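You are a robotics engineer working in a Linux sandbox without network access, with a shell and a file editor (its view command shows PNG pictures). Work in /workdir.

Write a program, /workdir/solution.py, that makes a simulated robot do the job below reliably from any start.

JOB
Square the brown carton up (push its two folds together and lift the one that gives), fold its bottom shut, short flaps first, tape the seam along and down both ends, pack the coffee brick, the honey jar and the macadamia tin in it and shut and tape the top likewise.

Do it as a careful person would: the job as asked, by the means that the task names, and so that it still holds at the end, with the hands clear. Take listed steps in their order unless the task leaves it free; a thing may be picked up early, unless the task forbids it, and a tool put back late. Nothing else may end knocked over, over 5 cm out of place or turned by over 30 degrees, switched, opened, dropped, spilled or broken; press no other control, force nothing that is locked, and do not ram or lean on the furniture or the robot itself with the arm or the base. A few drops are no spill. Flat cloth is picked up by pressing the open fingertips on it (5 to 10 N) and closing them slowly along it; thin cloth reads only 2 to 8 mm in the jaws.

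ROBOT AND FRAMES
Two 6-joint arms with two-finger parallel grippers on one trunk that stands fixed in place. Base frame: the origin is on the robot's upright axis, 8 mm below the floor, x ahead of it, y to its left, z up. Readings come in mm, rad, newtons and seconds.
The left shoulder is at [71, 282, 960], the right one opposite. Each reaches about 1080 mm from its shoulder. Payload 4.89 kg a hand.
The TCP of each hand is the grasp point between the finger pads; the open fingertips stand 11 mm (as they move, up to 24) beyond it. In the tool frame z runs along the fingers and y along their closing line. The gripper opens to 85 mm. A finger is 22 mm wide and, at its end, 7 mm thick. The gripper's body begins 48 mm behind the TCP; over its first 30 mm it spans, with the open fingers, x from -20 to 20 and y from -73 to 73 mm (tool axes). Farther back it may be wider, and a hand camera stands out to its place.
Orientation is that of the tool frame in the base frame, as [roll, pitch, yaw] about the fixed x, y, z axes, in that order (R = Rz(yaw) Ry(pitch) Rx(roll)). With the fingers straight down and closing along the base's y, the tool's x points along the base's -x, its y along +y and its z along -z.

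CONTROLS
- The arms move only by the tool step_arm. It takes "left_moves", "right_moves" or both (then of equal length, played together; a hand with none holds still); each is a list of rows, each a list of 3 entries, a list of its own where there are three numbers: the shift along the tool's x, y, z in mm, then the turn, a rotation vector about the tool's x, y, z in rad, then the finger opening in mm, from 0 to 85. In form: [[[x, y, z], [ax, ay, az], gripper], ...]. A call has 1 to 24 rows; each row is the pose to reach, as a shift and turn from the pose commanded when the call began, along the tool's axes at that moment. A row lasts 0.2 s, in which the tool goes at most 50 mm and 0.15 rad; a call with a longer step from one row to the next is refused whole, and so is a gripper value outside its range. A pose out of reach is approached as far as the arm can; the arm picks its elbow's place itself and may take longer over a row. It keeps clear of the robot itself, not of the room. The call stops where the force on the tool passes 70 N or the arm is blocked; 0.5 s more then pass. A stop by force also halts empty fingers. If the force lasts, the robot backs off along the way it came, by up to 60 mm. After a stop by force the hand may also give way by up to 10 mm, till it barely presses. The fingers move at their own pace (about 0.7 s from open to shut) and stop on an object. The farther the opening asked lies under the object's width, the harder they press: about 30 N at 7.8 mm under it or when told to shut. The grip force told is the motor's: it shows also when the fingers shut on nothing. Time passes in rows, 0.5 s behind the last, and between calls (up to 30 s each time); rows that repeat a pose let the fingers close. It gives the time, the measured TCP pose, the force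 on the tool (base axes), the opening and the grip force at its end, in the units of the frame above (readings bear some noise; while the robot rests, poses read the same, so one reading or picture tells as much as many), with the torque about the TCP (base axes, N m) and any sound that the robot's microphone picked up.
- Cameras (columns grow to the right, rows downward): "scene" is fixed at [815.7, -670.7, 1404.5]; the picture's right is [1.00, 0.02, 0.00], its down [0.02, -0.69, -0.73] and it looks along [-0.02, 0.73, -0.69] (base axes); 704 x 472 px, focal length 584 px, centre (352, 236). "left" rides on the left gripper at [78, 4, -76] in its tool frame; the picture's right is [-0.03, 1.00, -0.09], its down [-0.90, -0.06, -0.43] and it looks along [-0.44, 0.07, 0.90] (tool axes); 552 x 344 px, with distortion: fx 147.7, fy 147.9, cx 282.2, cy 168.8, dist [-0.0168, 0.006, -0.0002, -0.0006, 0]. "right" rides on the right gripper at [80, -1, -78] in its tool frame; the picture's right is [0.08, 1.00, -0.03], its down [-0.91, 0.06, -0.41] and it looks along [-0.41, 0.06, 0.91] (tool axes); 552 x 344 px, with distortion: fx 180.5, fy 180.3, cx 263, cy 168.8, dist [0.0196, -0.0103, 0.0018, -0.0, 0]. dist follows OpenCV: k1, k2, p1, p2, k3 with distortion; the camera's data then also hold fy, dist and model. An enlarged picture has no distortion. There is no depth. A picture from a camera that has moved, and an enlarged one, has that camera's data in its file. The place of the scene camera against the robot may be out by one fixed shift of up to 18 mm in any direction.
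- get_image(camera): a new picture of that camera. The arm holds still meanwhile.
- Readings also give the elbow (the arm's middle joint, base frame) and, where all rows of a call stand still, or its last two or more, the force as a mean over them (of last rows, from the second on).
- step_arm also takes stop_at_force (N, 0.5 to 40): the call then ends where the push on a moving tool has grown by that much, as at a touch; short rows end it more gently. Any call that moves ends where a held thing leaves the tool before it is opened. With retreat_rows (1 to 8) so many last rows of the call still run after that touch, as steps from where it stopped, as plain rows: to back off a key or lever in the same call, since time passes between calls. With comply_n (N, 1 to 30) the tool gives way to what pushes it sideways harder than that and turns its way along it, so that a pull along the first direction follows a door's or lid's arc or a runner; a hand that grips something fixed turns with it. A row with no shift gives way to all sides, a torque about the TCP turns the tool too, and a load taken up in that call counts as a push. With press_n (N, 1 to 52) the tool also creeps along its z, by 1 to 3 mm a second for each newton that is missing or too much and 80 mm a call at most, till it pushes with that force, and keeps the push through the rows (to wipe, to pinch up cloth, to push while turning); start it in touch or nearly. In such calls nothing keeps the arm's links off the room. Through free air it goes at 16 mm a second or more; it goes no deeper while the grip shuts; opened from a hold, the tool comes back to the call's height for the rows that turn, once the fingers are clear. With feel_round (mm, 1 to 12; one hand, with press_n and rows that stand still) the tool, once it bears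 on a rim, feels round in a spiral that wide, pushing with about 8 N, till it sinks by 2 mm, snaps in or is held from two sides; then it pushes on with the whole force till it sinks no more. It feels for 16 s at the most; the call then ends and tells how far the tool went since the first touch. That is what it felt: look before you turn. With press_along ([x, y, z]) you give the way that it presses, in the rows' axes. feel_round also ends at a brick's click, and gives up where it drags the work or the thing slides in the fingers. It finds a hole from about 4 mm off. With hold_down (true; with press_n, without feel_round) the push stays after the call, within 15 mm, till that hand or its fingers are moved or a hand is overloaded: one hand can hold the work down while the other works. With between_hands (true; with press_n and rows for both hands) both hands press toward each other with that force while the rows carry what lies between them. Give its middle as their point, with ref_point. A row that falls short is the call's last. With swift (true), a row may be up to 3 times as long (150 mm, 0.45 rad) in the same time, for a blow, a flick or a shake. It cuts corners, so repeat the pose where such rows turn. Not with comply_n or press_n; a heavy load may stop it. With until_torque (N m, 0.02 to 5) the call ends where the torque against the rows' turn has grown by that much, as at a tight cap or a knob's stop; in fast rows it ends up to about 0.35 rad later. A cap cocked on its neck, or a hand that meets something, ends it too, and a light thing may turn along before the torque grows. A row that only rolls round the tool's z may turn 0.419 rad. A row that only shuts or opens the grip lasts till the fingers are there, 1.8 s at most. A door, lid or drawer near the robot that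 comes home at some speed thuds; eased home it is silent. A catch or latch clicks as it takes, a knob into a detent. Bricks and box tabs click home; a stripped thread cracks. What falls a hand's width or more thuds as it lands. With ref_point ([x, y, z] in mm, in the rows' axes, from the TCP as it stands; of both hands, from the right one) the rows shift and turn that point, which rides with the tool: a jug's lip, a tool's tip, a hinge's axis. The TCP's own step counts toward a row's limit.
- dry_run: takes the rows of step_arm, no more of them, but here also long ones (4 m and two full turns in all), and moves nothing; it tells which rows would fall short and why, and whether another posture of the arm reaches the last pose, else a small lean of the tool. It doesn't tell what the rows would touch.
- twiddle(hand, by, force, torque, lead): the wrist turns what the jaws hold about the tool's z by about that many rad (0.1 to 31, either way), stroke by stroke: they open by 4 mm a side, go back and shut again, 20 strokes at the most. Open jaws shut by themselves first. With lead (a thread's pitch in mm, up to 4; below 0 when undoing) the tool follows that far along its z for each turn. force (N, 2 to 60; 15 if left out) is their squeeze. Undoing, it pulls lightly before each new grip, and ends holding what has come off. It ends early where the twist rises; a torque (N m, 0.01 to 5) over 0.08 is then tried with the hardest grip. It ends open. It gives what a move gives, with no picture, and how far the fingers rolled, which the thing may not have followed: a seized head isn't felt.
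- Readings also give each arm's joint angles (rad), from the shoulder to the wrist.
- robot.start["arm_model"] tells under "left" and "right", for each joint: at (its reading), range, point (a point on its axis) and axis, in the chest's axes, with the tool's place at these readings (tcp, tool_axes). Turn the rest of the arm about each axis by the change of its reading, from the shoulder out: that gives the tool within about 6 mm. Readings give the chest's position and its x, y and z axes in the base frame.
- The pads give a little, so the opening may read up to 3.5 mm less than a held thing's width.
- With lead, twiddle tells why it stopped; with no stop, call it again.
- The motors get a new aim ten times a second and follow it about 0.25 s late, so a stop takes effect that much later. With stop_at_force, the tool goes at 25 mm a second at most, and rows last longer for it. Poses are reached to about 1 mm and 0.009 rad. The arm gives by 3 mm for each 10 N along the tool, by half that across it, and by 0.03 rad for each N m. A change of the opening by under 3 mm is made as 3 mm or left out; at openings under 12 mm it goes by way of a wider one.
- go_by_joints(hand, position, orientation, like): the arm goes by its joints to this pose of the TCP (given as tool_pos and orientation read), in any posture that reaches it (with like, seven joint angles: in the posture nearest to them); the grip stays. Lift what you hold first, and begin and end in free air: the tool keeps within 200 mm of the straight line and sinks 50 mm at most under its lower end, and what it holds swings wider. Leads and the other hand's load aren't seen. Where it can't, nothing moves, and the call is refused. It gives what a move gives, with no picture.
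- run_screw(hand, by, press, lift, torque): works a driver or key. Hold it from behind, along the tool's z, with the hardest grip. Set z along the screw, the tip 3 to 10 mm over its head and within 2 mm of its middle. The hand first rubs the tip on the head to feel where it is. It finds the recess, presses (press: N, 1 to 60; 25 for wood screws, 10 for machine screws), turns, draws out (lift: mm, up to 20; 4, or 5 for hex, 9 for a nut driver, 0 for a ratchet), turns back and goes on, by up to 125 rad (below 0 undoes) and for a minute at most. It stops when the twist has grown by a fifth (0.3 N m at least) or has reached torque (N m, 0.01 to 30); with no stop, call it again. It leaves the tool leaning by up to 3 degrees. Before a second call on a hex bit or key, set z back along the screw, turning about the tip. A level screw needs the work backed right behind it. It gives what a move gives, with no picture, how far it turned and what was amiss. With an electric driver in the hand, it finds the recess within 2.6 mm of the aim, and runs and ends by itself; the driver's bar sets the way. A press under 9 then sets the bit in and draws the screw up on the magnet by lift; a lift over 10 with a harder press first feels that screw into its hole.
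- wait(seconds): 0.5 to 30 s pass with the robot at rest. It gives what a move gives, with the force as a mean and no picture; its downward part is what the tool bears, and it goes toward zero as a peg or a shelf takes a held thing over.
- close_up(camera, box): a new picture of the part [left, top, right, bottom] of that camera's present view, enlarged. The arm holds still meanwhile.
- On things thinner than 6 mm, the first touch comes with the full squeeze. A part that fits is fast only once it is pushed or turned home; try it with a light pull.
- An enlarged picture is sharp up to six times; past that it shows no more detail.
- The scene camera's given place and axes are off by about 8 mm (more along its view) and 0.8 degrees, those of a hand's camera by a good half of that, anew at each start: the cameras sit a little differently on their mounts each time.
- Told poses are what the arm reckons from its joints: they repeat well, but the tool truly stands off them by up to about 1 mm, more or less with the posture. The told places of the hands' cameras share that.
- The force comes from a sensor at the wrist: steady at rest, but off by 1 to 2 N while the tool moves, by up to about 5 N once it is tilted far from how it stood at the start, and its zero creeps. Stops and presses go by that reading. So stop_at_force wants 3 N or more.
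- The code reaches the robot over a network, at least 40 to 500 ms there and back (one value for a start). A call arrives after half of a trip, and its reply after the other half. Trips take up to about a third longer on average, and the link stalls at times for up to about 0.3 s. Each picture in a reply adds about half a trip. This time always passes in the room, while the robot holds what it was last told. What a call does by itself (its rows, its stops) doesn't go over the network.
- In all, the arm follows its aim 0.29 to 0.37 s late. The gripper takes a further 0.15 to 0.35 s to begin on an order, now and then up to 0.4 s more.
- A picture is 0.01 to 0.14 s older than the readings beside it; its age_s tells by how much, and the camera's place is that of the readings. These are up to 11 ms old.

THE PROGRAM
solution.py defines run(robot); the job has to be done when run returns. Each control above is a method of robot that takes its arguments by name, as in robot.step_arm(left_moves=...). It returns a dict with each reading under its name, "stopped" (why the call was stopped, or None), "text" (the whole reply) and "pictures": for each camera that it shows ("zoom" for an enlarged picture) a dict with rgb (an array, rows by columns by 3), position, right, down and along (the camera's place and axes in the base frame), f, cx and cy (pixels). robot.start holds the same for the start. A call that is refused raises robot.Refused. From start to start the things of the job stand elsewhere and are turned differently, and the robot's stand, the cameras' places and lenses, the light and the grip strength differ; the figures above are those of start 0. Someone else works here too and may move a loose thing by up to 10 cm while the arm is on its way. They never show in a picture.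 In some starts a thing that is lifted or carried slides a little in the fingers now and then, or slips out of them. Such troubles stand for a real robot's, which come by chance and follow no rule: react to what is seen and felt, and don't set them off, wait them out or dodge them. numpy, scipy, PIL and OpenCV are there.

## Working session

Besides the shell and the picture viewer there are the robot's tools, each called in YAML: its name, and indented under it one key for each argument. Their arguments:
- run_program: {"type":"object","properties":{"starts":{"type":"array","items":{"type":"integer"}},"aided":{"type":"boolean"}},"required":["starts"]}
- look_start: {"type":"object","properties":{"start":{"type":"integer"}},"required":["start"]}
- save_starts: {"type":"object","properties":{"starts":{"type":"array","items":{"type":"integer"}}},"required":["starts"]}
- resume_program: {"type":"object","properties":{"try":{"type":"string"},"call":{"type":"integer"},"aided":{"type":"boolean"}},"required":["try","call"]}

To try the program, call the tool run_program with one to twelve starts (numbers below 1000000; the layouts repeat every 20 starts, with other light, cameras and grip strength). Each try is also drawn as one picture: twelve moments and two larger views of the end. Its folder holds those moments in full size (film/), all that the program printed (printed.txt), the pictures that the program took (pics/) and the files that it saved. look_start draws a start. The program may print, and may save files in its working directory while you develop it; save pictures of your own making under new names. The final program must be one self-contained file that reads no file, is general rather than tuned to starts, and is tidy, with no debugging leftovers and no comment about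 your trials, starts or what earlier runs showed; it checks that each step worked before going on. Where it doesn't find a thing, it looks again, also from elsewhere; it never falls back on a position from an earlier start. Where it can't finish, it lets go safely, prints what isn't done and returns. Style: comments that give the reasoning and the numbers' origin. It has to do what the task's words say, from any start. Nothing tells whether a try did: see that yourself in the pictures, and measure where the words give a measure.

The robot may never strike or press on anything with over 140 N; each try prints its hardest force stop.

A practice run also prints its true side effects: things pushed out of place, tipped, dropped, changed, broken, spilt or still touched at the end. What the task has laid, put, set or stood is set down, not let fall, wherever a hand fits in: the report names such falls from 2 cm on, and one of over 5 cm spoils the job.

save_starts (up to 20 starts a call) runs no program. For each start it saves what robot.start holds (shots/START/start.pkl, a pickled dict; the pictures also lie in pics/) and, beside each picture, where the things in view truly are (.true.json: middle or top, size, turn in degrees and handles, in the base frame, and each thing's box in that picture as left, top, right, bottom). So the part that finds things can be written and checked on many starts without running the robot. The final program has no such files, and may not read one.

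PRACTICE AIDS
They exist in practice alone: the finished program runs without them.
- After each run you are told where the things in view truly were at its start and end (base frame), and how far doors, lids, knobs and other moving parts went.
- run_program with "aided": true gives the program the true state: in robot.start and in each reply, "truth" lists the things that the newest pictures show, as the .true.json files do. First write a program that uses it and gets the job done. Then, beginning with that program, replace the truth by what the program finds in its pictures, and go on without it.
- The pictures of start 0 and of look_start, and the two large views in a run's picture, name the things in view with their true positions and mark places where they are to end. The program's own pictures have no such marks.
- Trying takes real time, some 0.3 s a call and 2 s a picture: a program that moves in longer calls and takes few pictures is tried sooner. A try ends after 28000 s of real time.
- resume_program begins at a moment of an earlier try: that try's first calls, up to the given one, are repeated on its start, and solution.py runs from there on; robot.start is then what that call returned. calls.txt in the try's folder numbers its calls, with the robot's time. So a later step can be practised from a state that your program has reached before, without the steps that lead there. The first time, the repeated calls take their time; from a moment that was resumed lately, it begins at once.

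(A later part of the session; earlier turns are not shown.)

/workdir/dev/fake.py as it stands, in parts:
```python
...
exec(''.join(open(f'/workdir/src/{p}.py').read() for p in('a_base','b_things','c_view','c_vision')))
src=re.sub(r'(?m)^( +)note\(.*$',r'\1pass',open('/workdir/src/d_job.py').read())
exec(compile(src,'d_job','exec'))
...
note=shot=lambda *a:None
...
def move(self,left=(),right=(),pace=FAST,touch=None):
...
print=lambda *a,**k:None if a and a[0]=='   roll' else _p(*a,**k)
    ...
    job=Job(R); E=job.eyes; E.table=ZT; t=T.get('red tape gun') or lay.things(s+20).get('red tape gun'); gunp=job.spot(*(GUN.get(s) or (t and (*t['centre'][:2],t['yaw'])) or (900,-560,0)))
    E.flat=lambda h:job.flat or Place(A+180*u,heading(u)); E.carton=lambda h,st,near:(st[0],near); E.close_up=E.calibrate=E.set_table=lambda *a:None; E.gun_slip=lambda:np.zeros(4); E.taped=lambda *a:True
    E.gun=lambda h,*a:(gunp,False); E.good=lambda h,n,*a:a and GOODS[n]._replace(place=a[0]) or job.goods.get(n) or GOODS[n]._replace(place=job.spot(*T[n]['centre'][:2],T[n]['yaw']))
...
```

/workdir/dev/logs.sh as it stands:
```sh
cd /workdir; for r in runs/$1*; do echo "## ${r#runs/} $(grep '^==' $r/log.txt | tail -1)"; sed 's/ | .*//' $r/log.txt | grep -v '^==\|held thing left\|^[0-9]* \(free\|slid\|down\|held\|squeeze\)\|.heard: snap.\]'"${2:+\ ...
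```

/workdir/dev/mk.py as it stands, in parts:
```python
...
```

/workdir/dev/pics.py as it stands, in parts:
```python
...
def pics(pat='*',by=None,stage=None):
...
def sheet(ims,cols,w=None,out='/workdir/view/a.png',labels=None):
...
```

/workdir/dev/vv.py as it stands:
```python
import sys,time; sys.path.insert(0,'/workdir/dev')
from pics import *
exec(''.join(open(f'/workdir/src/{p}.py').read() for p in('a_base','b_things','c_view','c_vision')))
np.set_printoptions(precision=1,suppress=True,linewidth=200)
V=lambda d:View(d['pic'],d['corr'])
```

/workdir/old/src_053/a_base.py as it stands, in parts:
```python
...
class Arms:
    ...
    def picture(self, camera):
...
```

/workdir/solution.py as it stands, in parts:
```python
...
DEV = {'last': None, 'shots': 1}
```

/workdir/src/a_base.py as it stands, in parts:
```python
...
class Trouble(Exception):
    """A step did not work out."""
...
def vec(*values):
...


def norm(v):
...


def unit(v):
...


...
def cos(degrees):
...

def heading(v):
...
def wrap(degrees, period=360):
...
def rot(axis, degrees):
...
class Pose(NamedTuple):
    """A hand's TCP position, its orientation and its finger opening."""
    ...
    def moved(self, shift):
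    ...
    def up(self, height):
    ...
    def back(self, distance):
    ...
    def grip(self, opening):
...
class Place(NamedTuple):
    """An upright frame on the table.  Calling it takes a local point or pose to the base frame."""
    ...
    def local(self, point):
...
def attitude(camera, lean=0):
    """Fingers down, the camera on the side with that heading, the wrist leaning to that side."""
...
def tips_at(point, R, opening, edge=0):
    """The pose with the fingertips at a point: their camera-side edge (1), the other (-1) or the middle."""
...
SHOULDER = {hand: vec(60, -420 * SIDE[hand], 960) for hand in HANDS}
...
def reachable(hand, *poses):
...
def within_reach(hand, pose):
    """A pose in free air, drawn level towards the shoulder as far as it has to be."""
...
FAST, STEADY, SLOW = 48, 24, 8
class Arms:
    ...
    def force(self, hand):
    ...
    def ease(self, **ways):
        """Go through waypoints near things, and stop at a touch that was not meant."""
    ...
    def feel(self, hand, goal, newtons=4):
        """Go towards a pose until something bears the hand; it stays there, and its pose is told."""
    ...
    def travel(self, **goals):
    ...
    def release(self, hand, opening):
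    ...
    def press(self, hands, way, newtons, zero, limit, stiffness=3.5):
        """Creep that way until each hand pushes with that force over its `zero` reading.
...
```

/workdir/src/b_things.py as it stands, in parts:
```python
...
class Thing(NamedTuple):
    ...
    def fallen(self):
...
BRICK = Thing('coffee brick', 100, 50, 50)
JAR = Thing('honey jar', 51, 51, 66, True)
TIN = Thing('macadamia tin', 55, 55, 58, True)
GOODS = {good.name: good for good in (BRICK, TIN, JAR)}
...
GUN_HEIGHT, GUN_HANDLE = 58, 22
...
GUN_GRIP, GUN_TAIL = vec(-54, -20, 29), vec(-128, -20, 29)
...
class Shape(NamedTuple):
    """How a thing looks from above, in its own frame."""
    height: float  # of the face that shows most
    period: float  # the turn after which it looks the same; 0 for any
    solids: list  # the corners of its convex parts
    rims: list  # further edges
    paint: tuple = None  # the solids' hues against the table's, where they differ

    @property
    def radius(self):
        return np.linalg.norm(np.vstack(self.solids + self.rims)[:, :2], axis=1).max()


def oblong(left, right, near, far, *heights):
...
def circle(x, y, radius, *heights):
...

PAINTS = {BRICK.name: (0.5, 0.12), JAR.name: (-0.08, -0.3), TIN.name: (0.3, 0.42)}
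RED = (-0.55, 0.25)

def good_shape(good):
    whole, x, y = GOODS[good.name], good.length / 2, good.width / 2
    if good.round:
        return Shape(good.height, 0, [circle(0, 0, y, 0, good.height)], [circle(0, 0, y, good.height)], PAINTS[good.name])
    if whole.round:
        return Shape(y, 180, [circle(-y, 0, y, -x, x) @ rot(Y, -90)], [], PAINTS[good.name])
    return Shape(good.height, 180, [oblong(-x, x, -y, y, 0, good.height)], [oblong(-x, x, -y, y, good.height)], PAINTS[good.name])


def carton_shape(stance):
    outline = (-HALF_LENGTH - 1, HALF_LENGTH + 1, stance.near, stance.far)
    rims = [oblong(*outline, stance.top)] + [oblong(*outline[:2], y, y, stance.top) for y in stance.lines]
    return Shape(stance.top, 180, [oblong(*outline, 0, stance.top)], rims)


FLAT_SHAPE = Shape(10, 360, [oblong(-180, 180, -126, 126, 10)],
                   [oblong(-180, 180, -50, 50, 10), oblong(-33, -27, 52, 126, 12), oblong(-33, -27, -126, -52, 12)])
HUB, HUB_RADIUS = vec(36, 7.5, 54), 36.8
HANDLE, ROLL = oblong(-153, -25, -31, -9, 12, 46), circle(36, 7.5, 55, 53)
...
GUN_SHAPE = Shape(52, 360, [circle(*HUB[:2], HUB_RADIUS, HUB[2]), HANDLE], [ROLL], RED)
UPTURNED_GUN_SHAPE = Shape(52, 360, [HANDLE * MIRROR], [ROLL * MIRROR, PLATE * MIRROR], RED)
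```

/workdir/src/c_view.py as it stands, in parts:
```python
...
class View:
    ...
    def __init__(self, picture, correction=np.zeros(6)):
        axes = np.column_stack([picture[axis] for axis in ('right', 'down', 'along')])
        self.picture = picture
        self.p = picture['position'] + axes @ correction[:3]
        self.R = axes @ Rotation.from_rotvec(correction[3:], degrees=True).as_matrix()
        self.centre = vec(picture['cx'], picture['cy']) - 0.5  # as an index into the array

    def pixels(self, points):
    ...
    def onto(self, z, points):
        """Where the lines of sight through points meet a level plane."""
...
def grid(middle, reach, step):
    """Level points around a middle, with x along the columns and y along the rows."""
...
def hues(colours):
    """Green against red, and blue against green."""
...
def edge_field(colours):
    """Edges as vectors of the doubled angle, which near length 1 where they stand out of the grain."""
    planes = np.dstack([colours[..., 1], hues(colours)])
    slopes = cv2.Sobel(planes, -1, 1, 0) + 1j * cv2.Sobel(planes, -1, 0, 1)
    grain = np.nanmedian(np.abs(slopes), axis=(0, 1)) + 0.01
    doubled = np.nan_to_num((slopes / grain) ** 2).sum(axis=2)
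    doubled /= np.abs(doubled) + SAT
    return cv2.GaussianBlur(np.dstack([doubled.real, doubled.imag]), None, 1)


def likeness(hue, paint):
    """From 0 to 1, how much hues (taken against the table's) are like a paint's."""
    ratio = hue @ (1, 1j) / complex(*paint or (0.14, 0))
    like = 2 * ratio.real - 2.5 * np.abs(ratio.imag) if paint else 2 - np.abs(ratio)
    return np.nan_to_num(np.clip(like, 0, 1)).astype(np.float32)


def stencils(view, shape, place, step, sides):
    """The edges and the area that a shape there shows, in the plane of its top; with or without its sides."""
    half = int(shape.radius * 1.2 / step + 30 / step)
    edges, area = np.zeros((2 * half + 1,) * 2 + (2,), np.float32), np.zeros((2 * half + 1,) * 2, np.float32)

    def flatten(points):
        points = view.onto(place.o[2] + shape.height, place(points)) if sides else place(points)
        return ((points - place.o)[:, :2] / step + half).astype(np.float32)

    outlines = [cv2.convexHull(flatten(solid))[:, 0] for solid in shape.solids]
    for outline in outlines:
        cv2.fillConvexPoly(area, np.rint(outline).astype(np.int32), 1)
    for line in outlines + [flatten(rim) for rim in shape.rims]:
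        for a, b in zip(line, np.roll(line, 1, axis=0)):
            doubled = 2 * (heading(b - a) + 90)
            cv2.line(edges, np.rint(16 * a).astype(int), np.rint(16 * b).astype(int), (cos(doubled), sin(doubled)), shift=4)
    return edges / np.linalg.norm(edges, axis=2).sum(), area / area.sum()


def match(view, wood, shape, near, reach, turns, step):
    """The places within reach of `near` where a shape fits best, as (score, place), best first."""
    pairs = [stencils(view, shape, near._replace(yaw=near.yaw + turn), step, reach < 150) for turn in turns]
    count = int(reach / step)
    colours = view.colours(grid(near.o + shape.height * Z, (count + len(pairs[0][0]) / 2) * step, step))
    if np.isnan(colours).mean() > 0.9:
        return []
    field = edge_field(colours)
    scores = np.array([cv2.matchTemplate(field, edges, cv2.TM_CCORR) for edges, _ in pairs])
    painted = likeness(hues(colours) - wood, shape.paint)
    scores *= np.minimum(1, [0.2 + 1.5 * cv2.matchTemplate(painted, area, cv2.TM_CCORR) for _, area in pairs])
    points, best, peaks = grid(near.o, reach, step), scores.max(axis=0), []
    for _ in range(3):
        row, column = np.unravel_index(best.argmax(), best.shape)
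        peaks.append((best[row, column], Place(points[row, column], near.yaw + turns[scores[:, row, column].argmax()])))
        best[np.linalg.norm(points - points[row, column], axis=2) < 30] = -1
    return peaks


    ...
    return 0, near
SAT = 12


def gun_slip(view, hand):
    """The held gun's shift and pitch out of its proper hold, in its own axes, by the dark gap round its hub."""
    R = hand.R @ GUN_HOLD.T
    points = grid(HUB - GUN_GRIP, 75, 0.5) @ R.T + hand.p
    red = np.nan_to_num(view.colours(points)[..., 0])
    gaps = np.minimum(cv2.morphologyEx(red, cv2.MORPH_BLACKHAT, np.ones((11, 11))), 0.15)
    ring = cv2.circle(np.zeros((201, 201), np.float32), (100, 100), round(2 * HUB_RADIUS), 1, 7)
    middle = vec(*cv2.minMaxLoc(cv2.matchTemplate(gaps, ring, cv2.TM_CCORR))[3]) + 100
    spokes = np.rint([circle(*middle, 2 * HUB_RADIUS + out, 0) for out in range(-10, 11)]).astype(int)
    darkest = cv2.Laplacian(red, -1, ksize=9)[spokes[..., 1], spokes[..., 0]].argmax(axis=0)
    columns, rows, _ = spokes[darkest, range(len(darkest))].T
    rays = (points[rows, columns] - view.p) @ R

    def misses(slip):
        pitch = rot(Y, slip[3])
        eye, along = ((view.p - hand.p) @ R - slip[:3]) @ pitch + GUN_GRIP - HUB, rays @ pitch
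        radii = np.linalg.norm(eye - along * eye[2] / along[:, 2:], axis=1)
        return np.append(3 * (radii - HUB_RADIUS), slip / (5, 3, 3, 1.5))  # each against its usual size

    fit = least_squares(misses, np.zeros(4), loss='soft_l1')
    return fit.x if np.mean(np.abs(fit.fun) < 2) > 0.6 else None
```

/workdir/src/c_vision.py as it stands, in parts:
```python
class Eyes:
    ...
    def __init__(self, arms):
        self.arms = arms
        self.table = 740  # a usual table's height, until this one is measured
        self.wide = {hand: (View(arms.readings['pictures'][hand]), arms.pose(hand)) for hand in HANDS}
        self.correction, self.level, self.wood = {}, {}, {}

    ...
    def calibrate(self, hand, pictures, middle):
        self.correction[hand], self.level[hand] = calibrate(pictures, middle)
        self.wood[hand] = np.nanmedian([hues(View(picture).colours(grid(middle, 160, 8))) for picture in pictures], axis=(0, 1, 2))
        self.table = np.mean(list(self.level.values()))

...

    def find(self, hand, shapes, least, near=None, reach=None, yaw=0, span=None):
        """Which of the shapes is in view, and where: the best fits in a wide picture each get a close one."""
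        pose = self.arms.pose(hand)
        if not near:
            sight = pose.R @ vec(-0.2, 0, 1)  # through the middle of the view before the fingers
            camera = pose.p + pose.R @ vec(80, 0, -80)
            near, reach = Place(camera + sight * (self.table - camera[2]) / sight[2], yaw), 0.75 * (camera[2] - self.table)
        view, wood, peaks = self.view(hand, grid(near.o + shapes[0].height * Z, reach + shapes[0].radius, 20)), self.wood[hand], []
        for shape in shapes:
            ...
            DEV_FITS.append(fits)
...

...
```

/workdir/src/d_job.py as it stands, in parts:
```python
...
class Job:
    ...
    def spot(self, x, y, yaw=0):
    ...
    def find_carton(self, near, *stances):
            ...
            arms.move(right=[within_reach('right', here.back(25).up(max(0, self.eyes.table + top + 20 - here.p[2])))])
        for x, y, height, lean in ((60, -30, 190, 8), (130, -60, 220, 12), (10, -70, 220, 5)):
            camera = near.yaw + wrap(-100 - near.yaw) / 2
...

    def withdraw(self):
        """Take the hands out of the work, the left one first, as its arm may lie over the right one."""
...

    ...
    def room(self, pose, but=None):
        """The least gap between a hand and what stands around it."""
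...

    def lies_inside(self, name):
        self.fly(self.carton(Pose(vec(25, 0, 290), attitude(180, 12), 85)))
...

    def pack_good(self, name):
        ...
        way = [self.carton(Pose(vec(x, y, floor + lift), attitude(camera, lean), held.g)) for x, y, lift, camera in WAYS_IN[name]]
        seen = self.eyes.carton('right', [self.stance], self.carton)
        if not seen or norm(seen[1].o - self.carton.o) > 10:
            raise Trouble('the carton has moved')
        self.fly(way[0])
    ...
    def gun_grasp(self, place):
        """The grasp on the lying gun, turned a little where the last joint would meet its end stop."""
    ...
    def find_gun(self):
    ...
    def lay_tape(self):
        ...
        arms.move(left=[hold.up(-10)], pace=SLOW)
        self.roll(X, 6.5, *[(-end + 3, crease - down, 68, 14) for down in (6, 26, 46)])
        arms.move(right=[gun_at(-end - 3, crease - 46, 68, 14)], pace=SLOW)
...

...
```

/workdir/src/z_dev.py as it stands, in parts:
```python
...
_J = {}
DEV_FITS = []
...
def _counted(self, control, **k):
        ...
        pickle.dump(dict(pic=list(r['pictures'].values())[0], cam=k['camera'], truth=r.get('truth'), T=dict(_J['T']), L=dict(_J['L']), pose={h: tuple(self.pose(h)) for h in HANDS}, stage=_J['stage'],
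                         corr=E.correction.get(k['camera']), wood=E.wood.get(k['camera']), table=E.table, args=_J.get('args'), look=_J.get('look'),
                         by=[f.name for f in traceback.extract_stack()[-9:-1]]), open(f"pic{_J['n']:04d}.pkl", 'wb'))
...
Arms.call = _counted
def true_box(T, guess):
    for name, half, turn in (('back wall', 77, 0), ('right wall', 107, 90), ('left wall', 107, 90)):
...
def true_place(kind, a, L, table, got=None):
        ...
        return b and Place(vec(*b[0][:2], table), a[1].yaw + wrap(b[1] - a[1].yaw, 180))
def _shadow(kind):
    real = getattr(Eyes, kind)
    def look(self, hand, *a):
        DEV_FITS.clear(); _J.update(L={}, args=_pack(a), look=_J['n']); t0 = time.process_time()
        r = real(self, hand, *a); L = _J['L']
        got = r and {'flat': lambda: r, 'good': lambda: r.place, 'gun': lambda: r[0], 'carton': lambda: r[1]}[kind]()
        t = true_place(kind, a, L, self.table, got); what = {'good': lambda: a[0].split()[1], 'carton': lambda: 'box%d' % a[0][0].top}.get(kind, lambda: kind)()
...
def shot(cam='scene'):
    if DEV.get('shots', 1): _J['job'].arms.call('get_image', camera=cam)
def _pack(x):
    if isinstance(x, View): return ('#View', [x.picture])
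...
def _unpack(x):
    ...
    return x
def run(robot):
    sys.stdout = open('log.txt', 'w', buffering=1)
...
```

```bash
cd /workdir; cat > /tmp/a.py <<'E'
import sys; sys.path.insert(0,'dev')
from vv import *
ids='057s3:58 057s3:70 057s0:32 057s0:33 057s11:135 057s11:136 057s5:219 057s5:220 057s3:57'.split()
A={d['id']:d for d in pics('057*')}
D=[A[i] for i in ids]
sheet([d['pic']['rgb'] for d in D],3,480,labels=ids)
E
python3 /tmp/a.py
```

```text
(903, 1440, 3)
```

View /workdir/view/a.png

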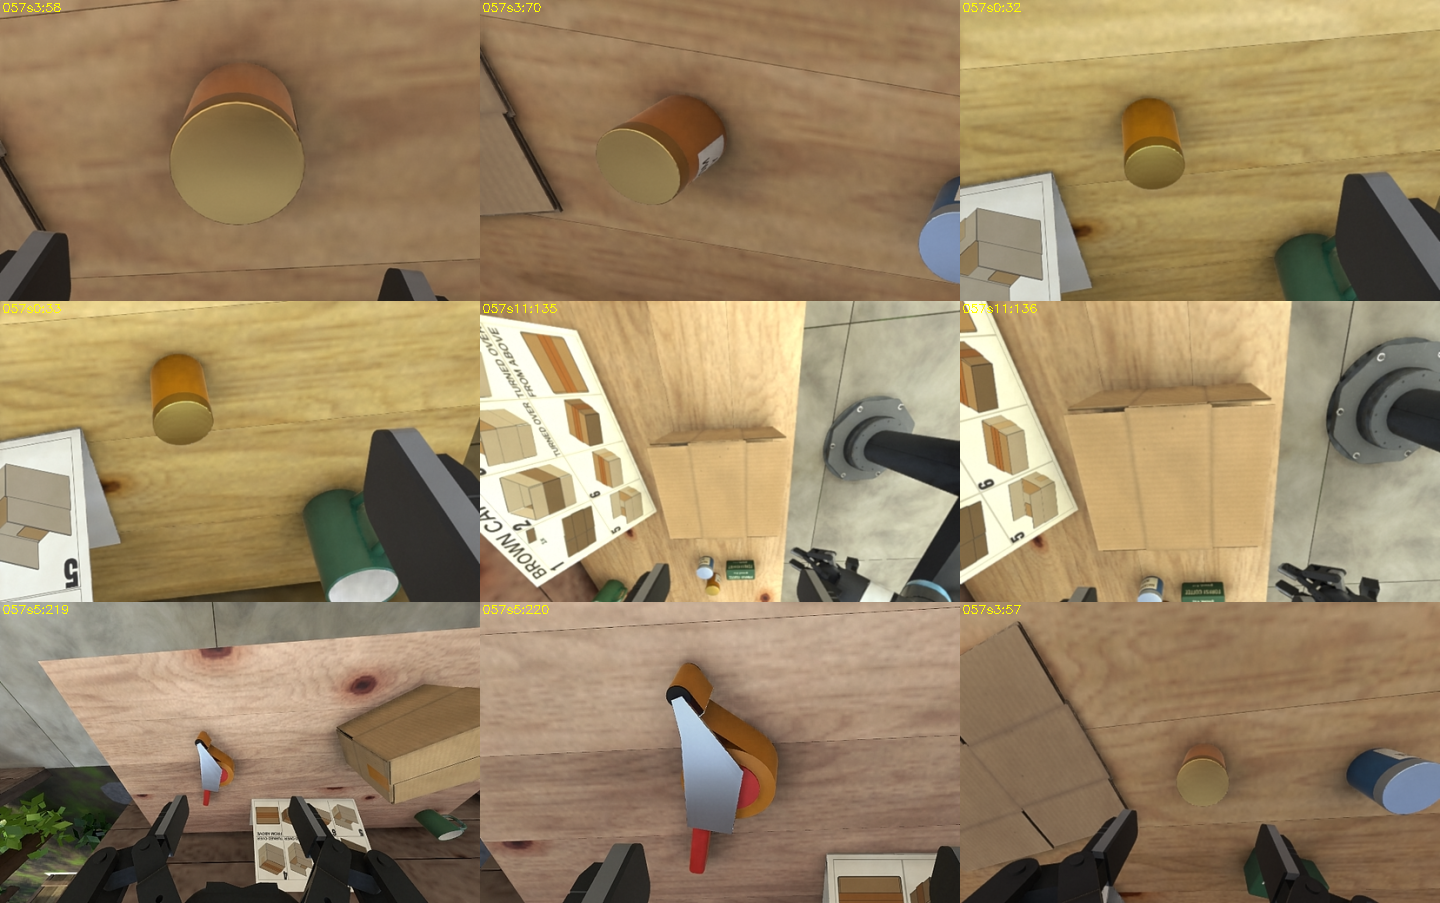

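```bash
cd /workdir && cat > /tmp/a.py <<'E'
import sys; sys.path.insert(0,'dev')
from vv import *
import json
R={}
def add(k,s,v,pts):
    px=v.pixels(pts); im=v.picture['rgb']
    if (px<3).any() or (px>[548,343]).any(): return
    c=np.log(im[px[:,1].round().astype(int),px[:,0].round().astype(int)]+8.); R.setdefault(k,{}).setdefault(s,[]).append(np.median(hues(c),0))
for d in pics('05[567]*'):
    if d.get('corr') is None: continue
    v=V(d); s=d['id'][3:].split(':')[0]+d['cam'][0]; L={t['name']:t for t in d['truth']}
    R.setdefault('wood',{})[s]=[d['wood']]
    for n,g in GOODS.items():
        if 'good' in d['by'] and n==d['args'][0] and n in L and L[n]['tilt']<5:
            c=vec(*L[n]['centre']); add(n[-3:]+'top',s,v,c+circle(0,0,18,g.height/2)); u=(v.p-c)*(1,1,0)
            if norm(u)>70 and g.round: add(n[-3:]+'side',s,v,np.array([c+rot(Z,a)@unit(u)*25+z*Z for a in range(-50,51,10) for z in(-25,-15,0,10,15)]))
    if 'gun' in d['by'] and 'red tape gun' in L and L['red tape gun']['tilt']<5:
        t=L['red tape gun']; p=Place(vec(*t['centre'][:2],d['table']),t['yaw']); add('red',s,v,p(circle(36,9,25,54)))
    if ('flat' in d['by'] or 'carton' in d['by'] and d['stage']=='square') and 'brown carton back wall' in L: add('card',s,v,L['brown carton back wall']['centre']+circle(0,0,35,2))
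for k,r in R.items():
    m=np.array([np.median(x,0) for x in r.values()]); a=np.vstack(list(r.values()))
    print(k,len(a),' '.join(f'{x:.0f},{y:.0f}' for x,y in m[:12]*100),'| all',(np.percentile(a,[2,98],axis=0).T*100).round().ravel())
E
python3 /tmp/a.py; grep 'free' runs/05[67]*/log.txt | cut -c6-50
```

```text
wood 18 -22,-26 -22,-18 -17,-31 -17,-15 -27,-44 -20,-49 -22,-27 -24,-21 -11,-29 -10,-39 -18,-37 -15,-31 | all [-28. -11. -47. -16.]
card 108 -19,-28 -17,-32 -24,-38 -22,-28 -11,-29 -18,-38 -22,-26 -20,-23 -23,-24 | all [-26. -11. -39. -23.]
red 88 -90,3 -85,6 -105,-11 -100,13 -77,-17 -103,-8 -91,11 -96,22 -98,17 | all [-109.  -77.  -22.   22.]
icktop 128 26,-11 41,-31 36,-24 25,-29 32,-19 37,-27 26,-23 21,-24 24,-18 | all [ 11.  45. -32. -10.]
tintop 116 11,22 14,15 10,22 4,8 13,17 9,9 13,20 4,10 5,18 | all [-1. 15.  4. 23.]
tinside 104 -2,-2 -2,1 -3,-5 -4,-1 6,12 22,16 -5,-5 -9,-9 -1,11 | all [-10.  27. -11.  21.]
jartop 142 -21,-62 -14,-78 -26,-83 -29,-56 -16,-63 -18,-81 -16,-40 -24,-66 -21,-46 | all [-30. -12. -84. -40.]
jarside 138 -37,-55 -40,-102 -33,-44 -55,-64 -42,-146 -30,-57 -47,-57 -43,-63 -49,-68 | all [ -56.  -17. -151.  -21.]
056_start4/log.txt:113 free | th92 b:0,-0,-0,
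056_start5/log.txt:142 free | th92 b:0,-0,-0,
056_start6/log.txt:128 free | th92 b:0,-0,-0,
056_start7/log.txt:160 free | th92 b:0,-0,-0,
057_start0/log.txt:117 free | th92 b:0,-0,-0,
057_start11/log.txt:129 free | th92 b:0,-0,-0
057_start5/log.txt:128 free | th92 b:0,0,-0,0
057_start8/log.txt:144 free | th92 b:0,?,-0,0
057_start9/log.txt:132 free | th92 b:0,-0,-0,
```

```bash
cd /workdir && python3 - <<'E'
def R(a,b):
    global s
    assert s.count(a)>=1,a
    s=s.replace(a,b)
def B(a,b,new):
    global s
    i=s.index(a); j=s.index(b,i); s=s[:i]+new+s[j:]
p='src/b_things.py'; s=open(p).read()
B("PAINTS = {","def good_shape",'''# Ranges of the two hues, with room for the cameras' colour casts: green, brass or amber, and blue or steel.
PAINTS = {BRICK.name: ((0.08, -0.6), (1, 0.02)), JAR.name: ((-0.7, -2), (0, -0.33)), TIN.name: ((-0.1, -0.03), (0.9, 1))}
CARD, RED = ((-0.45, -0.9), (0, -0.13)), ((-2, -0.4), (-0.55, 0.5))


''')
R("    paint: tuple = None  # the solids' hues against the table's, where they differ","    paint: tuple  # the lowest and the highest hues of the solids")
R("stance.top)], rims)","stance.top)], rims, CARD)"); R("oblong(-33, -27, -126, -52, 12)])","oblong(-33, -27, -126, -52, 12)], CARD)")
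open(p,'w').write(s)
p='src/c_view.py'; s=open(p).read()
B("def likeness","def stencils",'''def likeness(colours, paint):
    """From 0 to 1, how well colours keep within a paint's hues."""
    inside = np.minimum(hues(colours) - paint[0], paint[1] - hues(colours)).min(axis=-1)
    return np.nan_to_num(np.clip(0.5 + 10 * inside, 0, 1)).astype(np.float32)


''')
B("def match","SAT = 12",'''def fit_map(view, shape, near, reach, turns, step):
    """For each turn and each place within reach of `near`, how well the shape's edges and paint show there."""
    pairs = [stencils(view, shape, near._replace(yaw=near.yaw + turn), step, reach < 150) for turn in turns]
    colours = view.colours(grid(near.o + shape.height * Z, (int(reach / step) + len(pairs[0][0]) / 2) * step, step))
    field, painted = edge_field(colours), likeness(colours, shape.paint)
    return [cv2.matchTemplate(field, edges, cv2.TM_CCORR) * np.minimum(1, 0.2 + 1.5 * cv2.matchTemplate(painted, area, cv2.TM_CCORR))
            for edges, area in pairs]


def match(views, shape, near, reach, span, step):
    """The three best (score, place) of a shape, within a reach and a turn of `near`.

    An edge at another height, such as the table's, fits in one view at most, so the worst view counts most.
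    """
    count = int(np.ceil(min(span, shape.period / 2) * shape.radius / (110 * step)))
    turns = np.linspace(-1, 1, 2 * count + 1) * min(span, shape.period / 2)
    fits = np.array([fit_map(view, shape, near, reach, turns, step) for view in views])
    scores = (fits.mean(axis=0) + fits.min(axis=0)) / 2
    points, best, peaks = grid(near.o, reach, step), scores.max(axis=0), []
    for _ in range(3):
        row, column = np.unravel_index(best.argmax(), best.shape)
        peaks.append((best[row, column], Place(points[row, column], near.yaw + turns[scores[:, row, column].argmax()])))
        best[np.linalg.norm(points - points[row, column], axis=2) < 30] = -1
    return peaks


def settle(views, shape, near, reach, span):
    """The score and the exact place of a shape that lies about there."""
    coarse = 2 + shape.radius / 100
    place = match(views, shape, near, reach, span, coarse)[0][1]
    score, place = match(views, shape, place, 12, 150 * coarse / shape.radius, 2)[0]
    return score, match(views, shape, place, 3, 200 / shape.radius, coarse / 3)[0][1]
''')
R("    grain = np.nanmedian(np.abs(slopes), axis=(0, 1)) + 0.01\n","    grain = np.ma.median(np.ma.masked_invalid(np.abs(slopes)), axis=(0, 1)).filled(0) + 0.01\n")
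R("np.dstack([doubled.real, doubled.imag]), None","np.dstack([doubled.real, doubled.imag]).astype(np.float32), None")
open(p,'w').write(s)
p='src/c_vision.py'; s=open(p).read()
R("self.correction, self.level, self.wood = {}, {}, {}","self.correction, self.level = {}, {}")
B("        self.wood[hand] =","        self.table = np.mean","")
B("    def find(","    def gun_slip",'''    def find(self, hand, shapes, least, near=None, yaw=0, span=180):
        """Which of the shapes is in view, and where: the best fits in a wide picture each get a close one."""
        pose, reach = self.arms.pose(hand), MOST_SHIFT
        if not near:
            sight = pose.R @ vec(-0.2, 0, 1)  # through the middle of the view before the fingers
            camera = pose.p + pose.R @ vec(80, 0, -80)
            near, reach = Place(camera + sight * (self.table - camera[2]) / sight[2], yaw), 0.75 * (camera[2] - self.table)
        view = self.view(hand, grid(near.o + shapes[0].height * Z, reach + shapes[0].radius, 20))
        peaks = [peak for shape in shapes for peak in match([view], shape, near, reach, span, 2.5 + shape.radius / 100)]
        for _, place in sorted(peaks, key=lambda peak: -peak[0])[:3]:
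            view = self.view(hand, place(circle(0, 0, shapes[0].radius + 20, 0, shapes[0].height)))
            found = best_fit([view], shapes, least, place, 30, 90 if shapes[0].radius < 100 else 10)
            if found:
                return found
        return None

    def flat(self, hand):
        """The flat carton, with its x axis towards the robot's right."""
        found = self.find(hand, [FLAT_SHAPE], 0.25, yaw=-90, span=80)
        return found and found[1]

    def carton(self, views, stances, near):
        found = best_fit(views, [carton_shape(stance) for stance in stances], 0.2, near, MOST_SHIFT, 45)
        return found and (stances[found[0]], found[1])

    def good(self, hand, name, near=None):
        forms = [GOODS[name]] + [GOODS[name].fallen()] * GOODS[name].round
        found = self.find(hand, [good_shape(form) for form in forms], 0.5, near)
        return found and forms[found[0]]._replace(place=found[1])

    def gun(self, hand, near=None):
        """The gun's place, and whether it lies upside down."""
        found = self.find(hand, [GUN_SHAPE, UPTURNED_GUN_SHAPE], 0.4, near)
        return found and (found[1], found[0] > 0)

''')
s='''

MOST_SHIFT = 125  # how far from its last place a thing is looked for; someone may move it by 100 mm


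def best_fit(views, shapes, least, near, reach, span):
    """Which shape fits best, and where, if one fits well enough.  The first is the likeliest."""
    fits = [settle(views, shape, near, reach, span) for shape in shapes]
    DEV_FITS.append(fits)
    best = int(np.argmax([score * (0.85 if i else 1) for i, (score, _) in enumerate(fits)]))
    return (best, fits[best][1]) if fits[best][0] > least else None
'''+s
open(p,'w').write(s)
p='src/d_job.py'; s=open(p).read()
B("        for x, y, height, lean in ((60, -30","    def withdraw",'''        camera, views = (near.yaw - 100) / 2, []
        for x, y, lean in ((120, -110, 10), (110, 50, 10), (0, -30, 0), (60, -70, 5), (150, -20, 15)):
            arms.travel(right=within_reach('right', Pose(near((x, y, min(top + 200, 430))), attitude(camera, lean), 85)))
            views.append(self.eyes.view('right', grid(near.o + top * Z, 200, 20)))
            found = len(views) > 2 and self.eyes.carton(views[-3:], stances, near)
            if found:
                self.stance, self.carton = found
                if norm(self.carton.o - near.o) > 8: note('carton', self.carton, near)
                return
        raise Trouble('the carton does not stand as it should')

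''')
R("seen = self.eyes.carton('right', [self.stance], self.carton)","view = self.eyes.view('right', grid(self.carton.o + self.stance.top * Z, 200, 20))\n        seen = self.eyes.carton([view], [self.stance], self.carton)")
R("self.carton.o) > 10:\n            raise Trouble('the carton has moved')","self.carton.o) > 14:\n            raise Trouble('the carton has moved')")
R("for down in (6, 26, 46)","for down in (6, 26, 44)")
open(p,'w').write(s)
p='src/z_dev.py'; s=open(p).read()
R(", wood=E.wood.get(k['camera'])",""); R("_J.update(L={}, args","_J.update(L=_J['L'] if kind == 'carton' else {}, args")
R("""        got = r and""","""        if kind == 'carton': pickle.dump(dict(pics=[v.picture for v in hand], corr=self.correction['right'], args=_pack(a), L=L, table=self.table), open(f"box{_J['n']:04d}.pkl", 'wb')); _J['L'] = {}
        got = r and""")
open(p,'w').write(s)
p='dev/fake.py'; s=open(p).read(); R("E.close_up=E.calibrate","E.view=E.close_up=E.calibrate"); open(p,'w').write(s)
E
cat >> dev/vv.py <<'E'
_z=open('/workdir/src/z_dev.py').read(); DEV_FITS=[]
exec(_z[_z.index('def true_box'):_z.index('def _shadow')]+_z[_z.index('def _pack'):_z.index('def run(')])
def draw(v,shape,pl,size=190):
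    step=shape.radius*2.9/size; g=grid(pl.o+shape.height*Z,step*size/2,step); im=np.clip(np.nan_to_num(np.exp(v.colours(g))-8),0,255).astype(np.uint8)
    f=lambda q:((v.onto(pl.o[2]+shape.height,pl(q))-g[0,0])[:,:2]/step).astype(np.float32); o=im.copy()
    for l in [cv2.convexHull(f(q))[:,0] for q in shape.solids]+[f(q) for q in shape.rims]: cv2.polylines(o,[np.rint(l*16).astype(np.int32)],True,(0,255,255),1,cv2.LINE_AA,4)
    return cv2.addWeighted(im,.65,o,.35,0)
q=lambda c,f='.1f':'/'.join(format(v,f) for v in(np.min(c),np.median(c),np.max(c))) if len(c) else '-'
E
cat > dev/vt.py <<'E'
"offline: first (wide) and last (close) picture of each look"
from vv import *
G={}
for d in pics(sys.argv[1]):
    k=[k for k in sys.argv[2:] if k in d['by'][-5:]]
    if k and 'find' in d['by']: G.setdefault((d['id'].split(':')[0],d['look'],k[0]),[]).append(d)
rows={}; seen=set(); ims=[]; lab=[]
for (run,_,kind),D in G.items():
    a=_unpack(D[0]['args']); t=true_place(kind,a,D[-1]['L'],D[0]['table'])
    if not t or 'lies_inside' in D[0]['by']: continue
    key=(run[3:],kind,tuple(t.o.round(-1)),tuple(D[0]['pic']['position'].round(-1)))
    if key in seen: continue
    seen.add(key); name=a[0][-3:] if kind=='good' else kind
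    shapes={'flat':lambda:[FLAT_SHAPE],'gun':lambda:[GUN_SHAPE,UPTURNED_GUN_SHAPE],'good':lambda:[good_shape(f) for f in [GOODS[a[0]]]+[GOODS[a[0]].fallen()]*GOODS[a[0]].round]}[kind]()
    P=Pose(*D[0]['pose'][D[0]['cam']]); sg=P.R@vec(-.2,0,1); c=P.p+P.R@vec(80,0,-80); t0=time.time()
    near,reach=(a[-1],125) if a and isinstance(a[-1],Place) else (Place(c+sg*(t.o[2]-c[2])/sg[2],-90),.75*(c[2]-t.o[2]))
    pk=sorted([p for s in shapes for p in match([V(D[0])],s,near,reach,80 if kind=='flat' else 180,2.5+s.radius/100)],key=lambda p:-p[0])
    ok=[norm(p.o-t.o)<(35 if kind=='good' else 20) for _,p in pk]; i=ok.index(True) if any(ok) else -1
    F=[settle([V(D[-1])],s,pk[max(i,0)][1],30,90 if kind=='good' else 10) for s in shapes]; sc,p=F[0]; e=t.local(p.o)
    false=max([settle([V(D[0])],s,q_,6,10)[0] for _,q_ in pk if norm(q_.o-t.o)>(60 if kind=='good' else 25) for s in shapes]+[0])
    rows.setdefault(name,[]).append((i,sc,F[-1][0]/sc,false,e[0],e[1],wrap(p.yaw-t.yaw,180) if shapes[0].period else 0,time.time()-t0))
    if i or norm(e)>4 or F[-1][0]>sc: print(D[0]['id'],name,i,np.round([sc*100,F[-1][0]*100,false*100]),e[:2]); ims.append(draw(V(D[-1]),shapes[-1],F[-1][1])); lab.append(D[0]['id'])
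for k,r in rows.items(): print(k,len(r),*[n+' '+q(c,'.2f') for n,c in zip('rank score alt false ex ey eyaw t'.split(),np.array(r).T)])
if ims: sheet(ims[:16],8,labels=lab)
E
time python3 dev/vt.py '05[67]*' good flat gun
```

```text
Traceback (most recent call last):
  File "/workdir/dev/vt.py", line 9, in <module>
    a=_unpack(D[0]['args']); t=true_place(kind,a,D[-1]['L'],D[0]['table'])
      ^^^^^^^
NameError: name '_unpack' is not defined

real	0m0.645s
user	0m0.565s
sys	0m0.230s
```

```bash
cd /workdir && echo "unpack=_unpack" >> dev/vv.py && sed -i 's/_unpack/unpack/' dev/vt.py && time python3 dev/vt.py '05[67]*' good flat gun
```

```text
057s0:31 jar 2 [69. 71. 45.] [-1.2  0.6]
057s0:362 jar 2 [71. 71. 45.] [-1.4  0.1]
057s5:25 gun 0 [83. 22. 52.] [3.1 2.9]
057s5:219 gun 0 [10. 36. 32.] [5.9 9.2]
057s9:276 gun 0 [80. 19. 73.] [0.7 4. ]
flat 38 rank 0.00/0.00/0.00 score 0.31/0.40/0.53 alt 1.00/1.00/1.00 false 0.18/0.22/0.28 ex -0.99/0.70/2.38 ey -2.17/-0.58/1.87 eyaw -0.14/0.24/0.75 t 0.82/0.91/0.97
gun 26 rank 0.00/0.00/0.00 score 0.10/0.80/0.85 alt 0.14/0.28/3.50 false 0.32/0.54/0.74 ex -0.73/0.74/5.89 ey 0.42/1.90/9.23 eyaw -11.85/-0.60/0.50 t 2.04/2.56/2.76
ick 35 rank 0.00/0.00/0.00 score 0.68/0.75/0.82 alt 1.00/1.00/1.00 false 0.00/0.00/0.00 ex -2.54/-0.16/2.44 ey -0.74/-0.03/2.35 eyaw -1.00/0.00/1.19 t 0.16/0.23/0.27
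tin 28 rank 0.00/0.00/0.00 score 0.75/0.82/0.88 alt 0.53/0.70/0.94 false 0.00/0.16/0.49 ex -0.69/0.45/1.67 ey -1.54/-0.33/2.50 eyaw 0.00/0.00/0.00 t 0.18/0.41/0.58
jar 33 rank 0.00/0.00/2.00 score 0.53/0.75/0.85 alt 0.42/0.67/1.02 false 0.00/0.17/0.48 ex -1.42/-0.18/1.58 ey -1.68/0.10/1.03 eyaw 0.00/0.00/0.00 t 0.16/0.41/0.60
(191, 1528, 3)
real	2m12.879s
user	2m11.357s
sys	0m1.915s
```

```bash
cd /workdir && cat > /tmp/a.py <<'E'
import sys; sys.path.insert(0,'dev')
from vv import *
A={d['id']:d for d in pics('057_start5',by='gun')}; ims=[]
for i,sh in (('057s5:220',UPTURNED_GUN_SHAPE),([k for k in A if 'take_gun' in A[k]['by'] and 'search' not in A[k]['by']][1],GUN_SHAPE)):
    d=A[i]; t=d['L']['red tape gun']; print(t); v=V(d); pl=Place(vec(*t['centre'][:2],d['table']),t['yaw'])
    y,x=np.mgrid[100:-100:-.5,-180:180:.5]; im=np.clip(np.nan_to_num(np.exp(v.colours(pl(np.dstack([x,y,0*x+56]))))-8),0,255).astype(np.uint8)
    f=lambda P:np.rint(np.c_[(P[:,0]+180)*2,(100-P[:,1])*2]).astype(np.int32)
    for l in [cv2.convexHull(f(s))[:,0] for s in sh.solids]+[f(s) for s in sh.rims]: cv2.polylines(im,[l],True,(0,255,255),1)
    for gx in range(-150,151,50):
        for gy in (-50,0,50): cv2.circle(im,tuple(f(vec((gx,gy)))[0].tolist()),2,(255,255,0),-1)
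    ims.append(im); print(pl.local(v.p))
sheet(ims,2)
E
python3 /tmp/a.py
```

```text
{'name': 'red tape gun', 'centre': [981.0, -525.0, 769.0], 'size': [307.0, 125.0, 58.0], 'yaw': 170.0, 'tilt': 176, 'foot_top_z': [728.0, 810.0], 'handles': [[1070.0, -558.0, 763.0]]}
[333.6 -13.2 410.3]
{'name': 'red tape gun', 'centre': [859.0, -468.0, 771.0], 'size': [307.0, 125.0, 58.0], 'yaw': -8.0, 'tilt': 0, 'foot_top_z': [742.0, 800.0], 'handles': [[764.0, -472.0, 771.0]]}
[-106.2  -14.9  204.3]
(400, 1440, 3)
```

View /workdir/view/a.png

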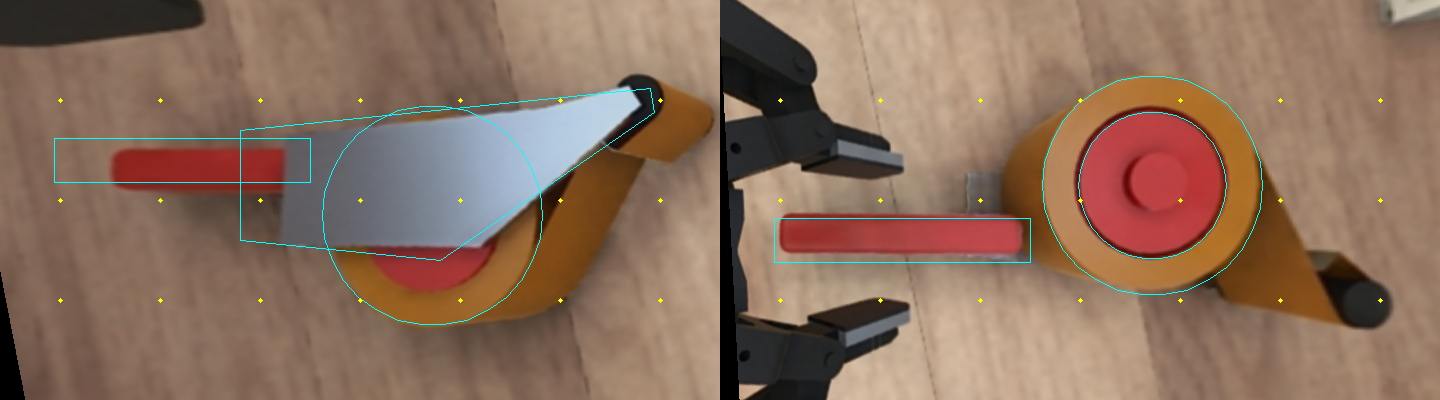

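```bash
cd /workdir && cat > dev/ed.py <<'E'
class F:
    def __init__(s,n): s.p=n if '/' in n else f'/workdir/src/{n}.py'; s.s=open(s.p).read()
    def __enter__(s): return s
    def __exit__(s,e,*a):
        if not e: open(s.p,'w').write(s.s)
    def R(s,a,b):
        assert a in s.s,a
        s.s=s.s.replace(a,b)
    def B(s,a,b,new):
        i=s.s.index(a); j=s.s.index(b,i); s.s=s.s[:i]+new+s.s[j:]
E
PYTHONPATH=dev python3 - <<'E'
from ed import F
with F('b_things') as f:
    f.s=f.s[:f.s.index("HANDLE, ROLL =")]+'''ROLL = circle(36, 7.5, 55, 53)
GUN_SHAPE = Shape(52, 360, [circle(*HUB[:2], HUB_RADIUS, HUB[2]), oblong(-153, -25, -31, -9, 12, 46)], [ROLL], RED)
# Upside down, it rests on its hub and its tail, and shows its plate.
PLATE = vec((-39, 35, 53), (139, 57, 65), (145, 48, 65), (65, -21, 60), (-39, -21, 53))
UPTURNED_GUN_SHAPE = Shape(52, 360, [oblong(-153, -39, 9, 31, 3, 37), vec((4, -22, 51), (67, -22, 55), (36, -42, 53))],
                           [PLATE, circle(36, -7.5, 55, 53)[17:]], RED)
UPTURNED_GUN_TAIL = vec(-128, 20, 25)
'''
with F('c_vision') as f: f.R("forms], 0.5, near","forms], 0.45, near")
with F('d_job') as f:
    f.R("if heights.min() > 6 else 0","if heights.min() > 2 else 0")
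    f.B("    def right_gun","        for _ in range(4):\n            grasp = self.gun_grasp(place)\n            if upturned or not grasp:",'''    def drag_gun(self, place):
        """Slide the gun under the fingertips towards the free table before the right shoulder."""
        arms = self.arms
        top = place((25, 0, GUN_HEIGHT))
        holds = [tips_at(top, attitude(heading(SHOULDER['right'] - top), lean), 20, np.sign(lean)) for lean in (0, 15, 30, 45)]
        hold = next((hold for hold in holds if reachable('right', hold, hold.back(50).up(50))), None)
        if not hold:
            raise Trouble('the tape gun is out of reach')
        arms.travel(right=within_reach('right', hold.back(50).up(150)))
        arms.move(right=[hold.back(50).up(20)])
        arms.move(right=[hold.up(10)], pace=SLOW)
        arms.press(['right'], -Z, 14, {'right': arms.force('right')}, 30)
        there = arms.aim['right'].moved(110 * unit((self.spot(780, -430).o - top) * (1, 1, 0)))
        arms.move(right=[there], pace=SLOW)
        arms.move(right=[there.grip(30).up(80)])
        note('dragged')

    def right_gun(self, place, upturned):
        """Lay a gun that has fallen badly on its plate again, or drag it to where that can be done.

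        Lifted by its tail, it swivels in the pads and hangs; then it can be laid down to either side.
        """
        arms = self.arms
        tail = UPTURNED_GUN_TAIL if upturned else GUN_TAIL
        for lean, camera in product((0, 15, -15, 30, -30), (180, 0)):
            grasp = place(Pose(tail, attitude(camera, lean), 60))
            if reachable('right', grasp, grasp.back(90)) and self.room(grasp) > 8:
                break
        else:
            return self.drag_gun(place)
        arms.travel(right=within_reach('right', grasp.back(90).up(150)))
        arms.move(right=[grasp.back(70)])
        arms.ease(right=[grasp.up(2)])
        arms.grasp('right', GUN_HANDLE, GUN_HANDLE)
        # The roller is 283 mm from the pads.  Hanging, it is trailed onto the table, so that it tips the right way.
        lifting = [place(Pose(vec(tail[0] + x, tail[1], z), attitude(camera), 0)) for x, z in ((15, 120), (70, 230), (150, 315))]
        arms.move(right=[within_reach('right', pose) for pose in lifting], pace=STEADY)
        note('hangs'); shot()
        camera = (camera + 180 * upturned) % 360
        laying = [self.spot(830, -420, 20)(Pose(vec(GUN_TAIL[0] + x, GUN_TAIL[1], z), attitude(camera, x / 8 * -cos(camera)), 0))
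                  for x, z in ((255, 315), (250, 298), (170, 272), (100, 232), (40, 165), (10, 95), (2, 50), (0, 12))]
        arms.travel(right=laying[0]); shot()
        arms.move(right=laying[1:-1], pace=SLOW); shot()
        arms.feel('right', laying[-1], 6)
        arms.release('right', 60)
        arms.move(right=[arms.aim['right'].up(100)])

    def take_gun(self):
        arms = self.arms
        place, upturned = self.find_gun()
        for _ in range(4):
            grasp = self.gun_grasp(place)
            if upturned or not grasp or abs(wrap(place.yaw)) > 75 or self.room(grasp) < 20:
                self.right_gun(place, upturned)
                place, upturned = self.find_gun()
''')
with F('z_dev') as f:
    f.R("job.arms.aim = S['aim']; job.arms.sent = S['sent']","job.arms.aim.update({'left': S['aim']['left']} if DEV.get('fresh') else S['aim'])\n        if not DEV.get('fresh'): job.arms.sent = S['sent']")
E
python3 dev/vt.py '057_start5' gun; python3 dev/fake.py 0 1 | grep '^gap\|^stre\|t 7\|t 8\|Err\|Trou'; python3 dev/mk.py from=057_start5:tape last=tape fresh=1
```

```text
057s5:25 gun 0 [83. 20. 52.] [3.1 2.9]
057s5:219 gun 0 [12. 61. 58.] [ 5.5 10.2]
gun 3 rank 0.00/0.00/0.00 score 0.12/0.83/0.83 alt 0.24/0.25/5.04 false 0.52/0.54/0.58 ex 2.17/3.11/5.53 ey 2.70/2.89/10.18 eyaw -12.92/-0.32/-0.28 t 2.17/2.40/2.41
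(191, 1528, 3)
0 t 839; 1 t 840; 
stretch 0.99 fly:280<441l L0 | 0.98 find_carton:90<393r L1 | 0.979 find_carton:90<413r L1 | 0.979 fold_flaps:514r L0 | 0.979 find_carton:90<747r L0 | 0.978 find_carton:87<413r L0 | 0.978 find_carton:90<361r L1
gap 12.9 fold_flaps:521 grip-grip L0 | 19.2 cut_tape:725<741 grip-roll L0 | 21 cut_tape:729<741 grip-roll L0 | 27.8 cut_tape:731<741 grip-roll L0 | 33.6 lay_tape:712<740 fore-roll L0
resume 057_start5 188
```

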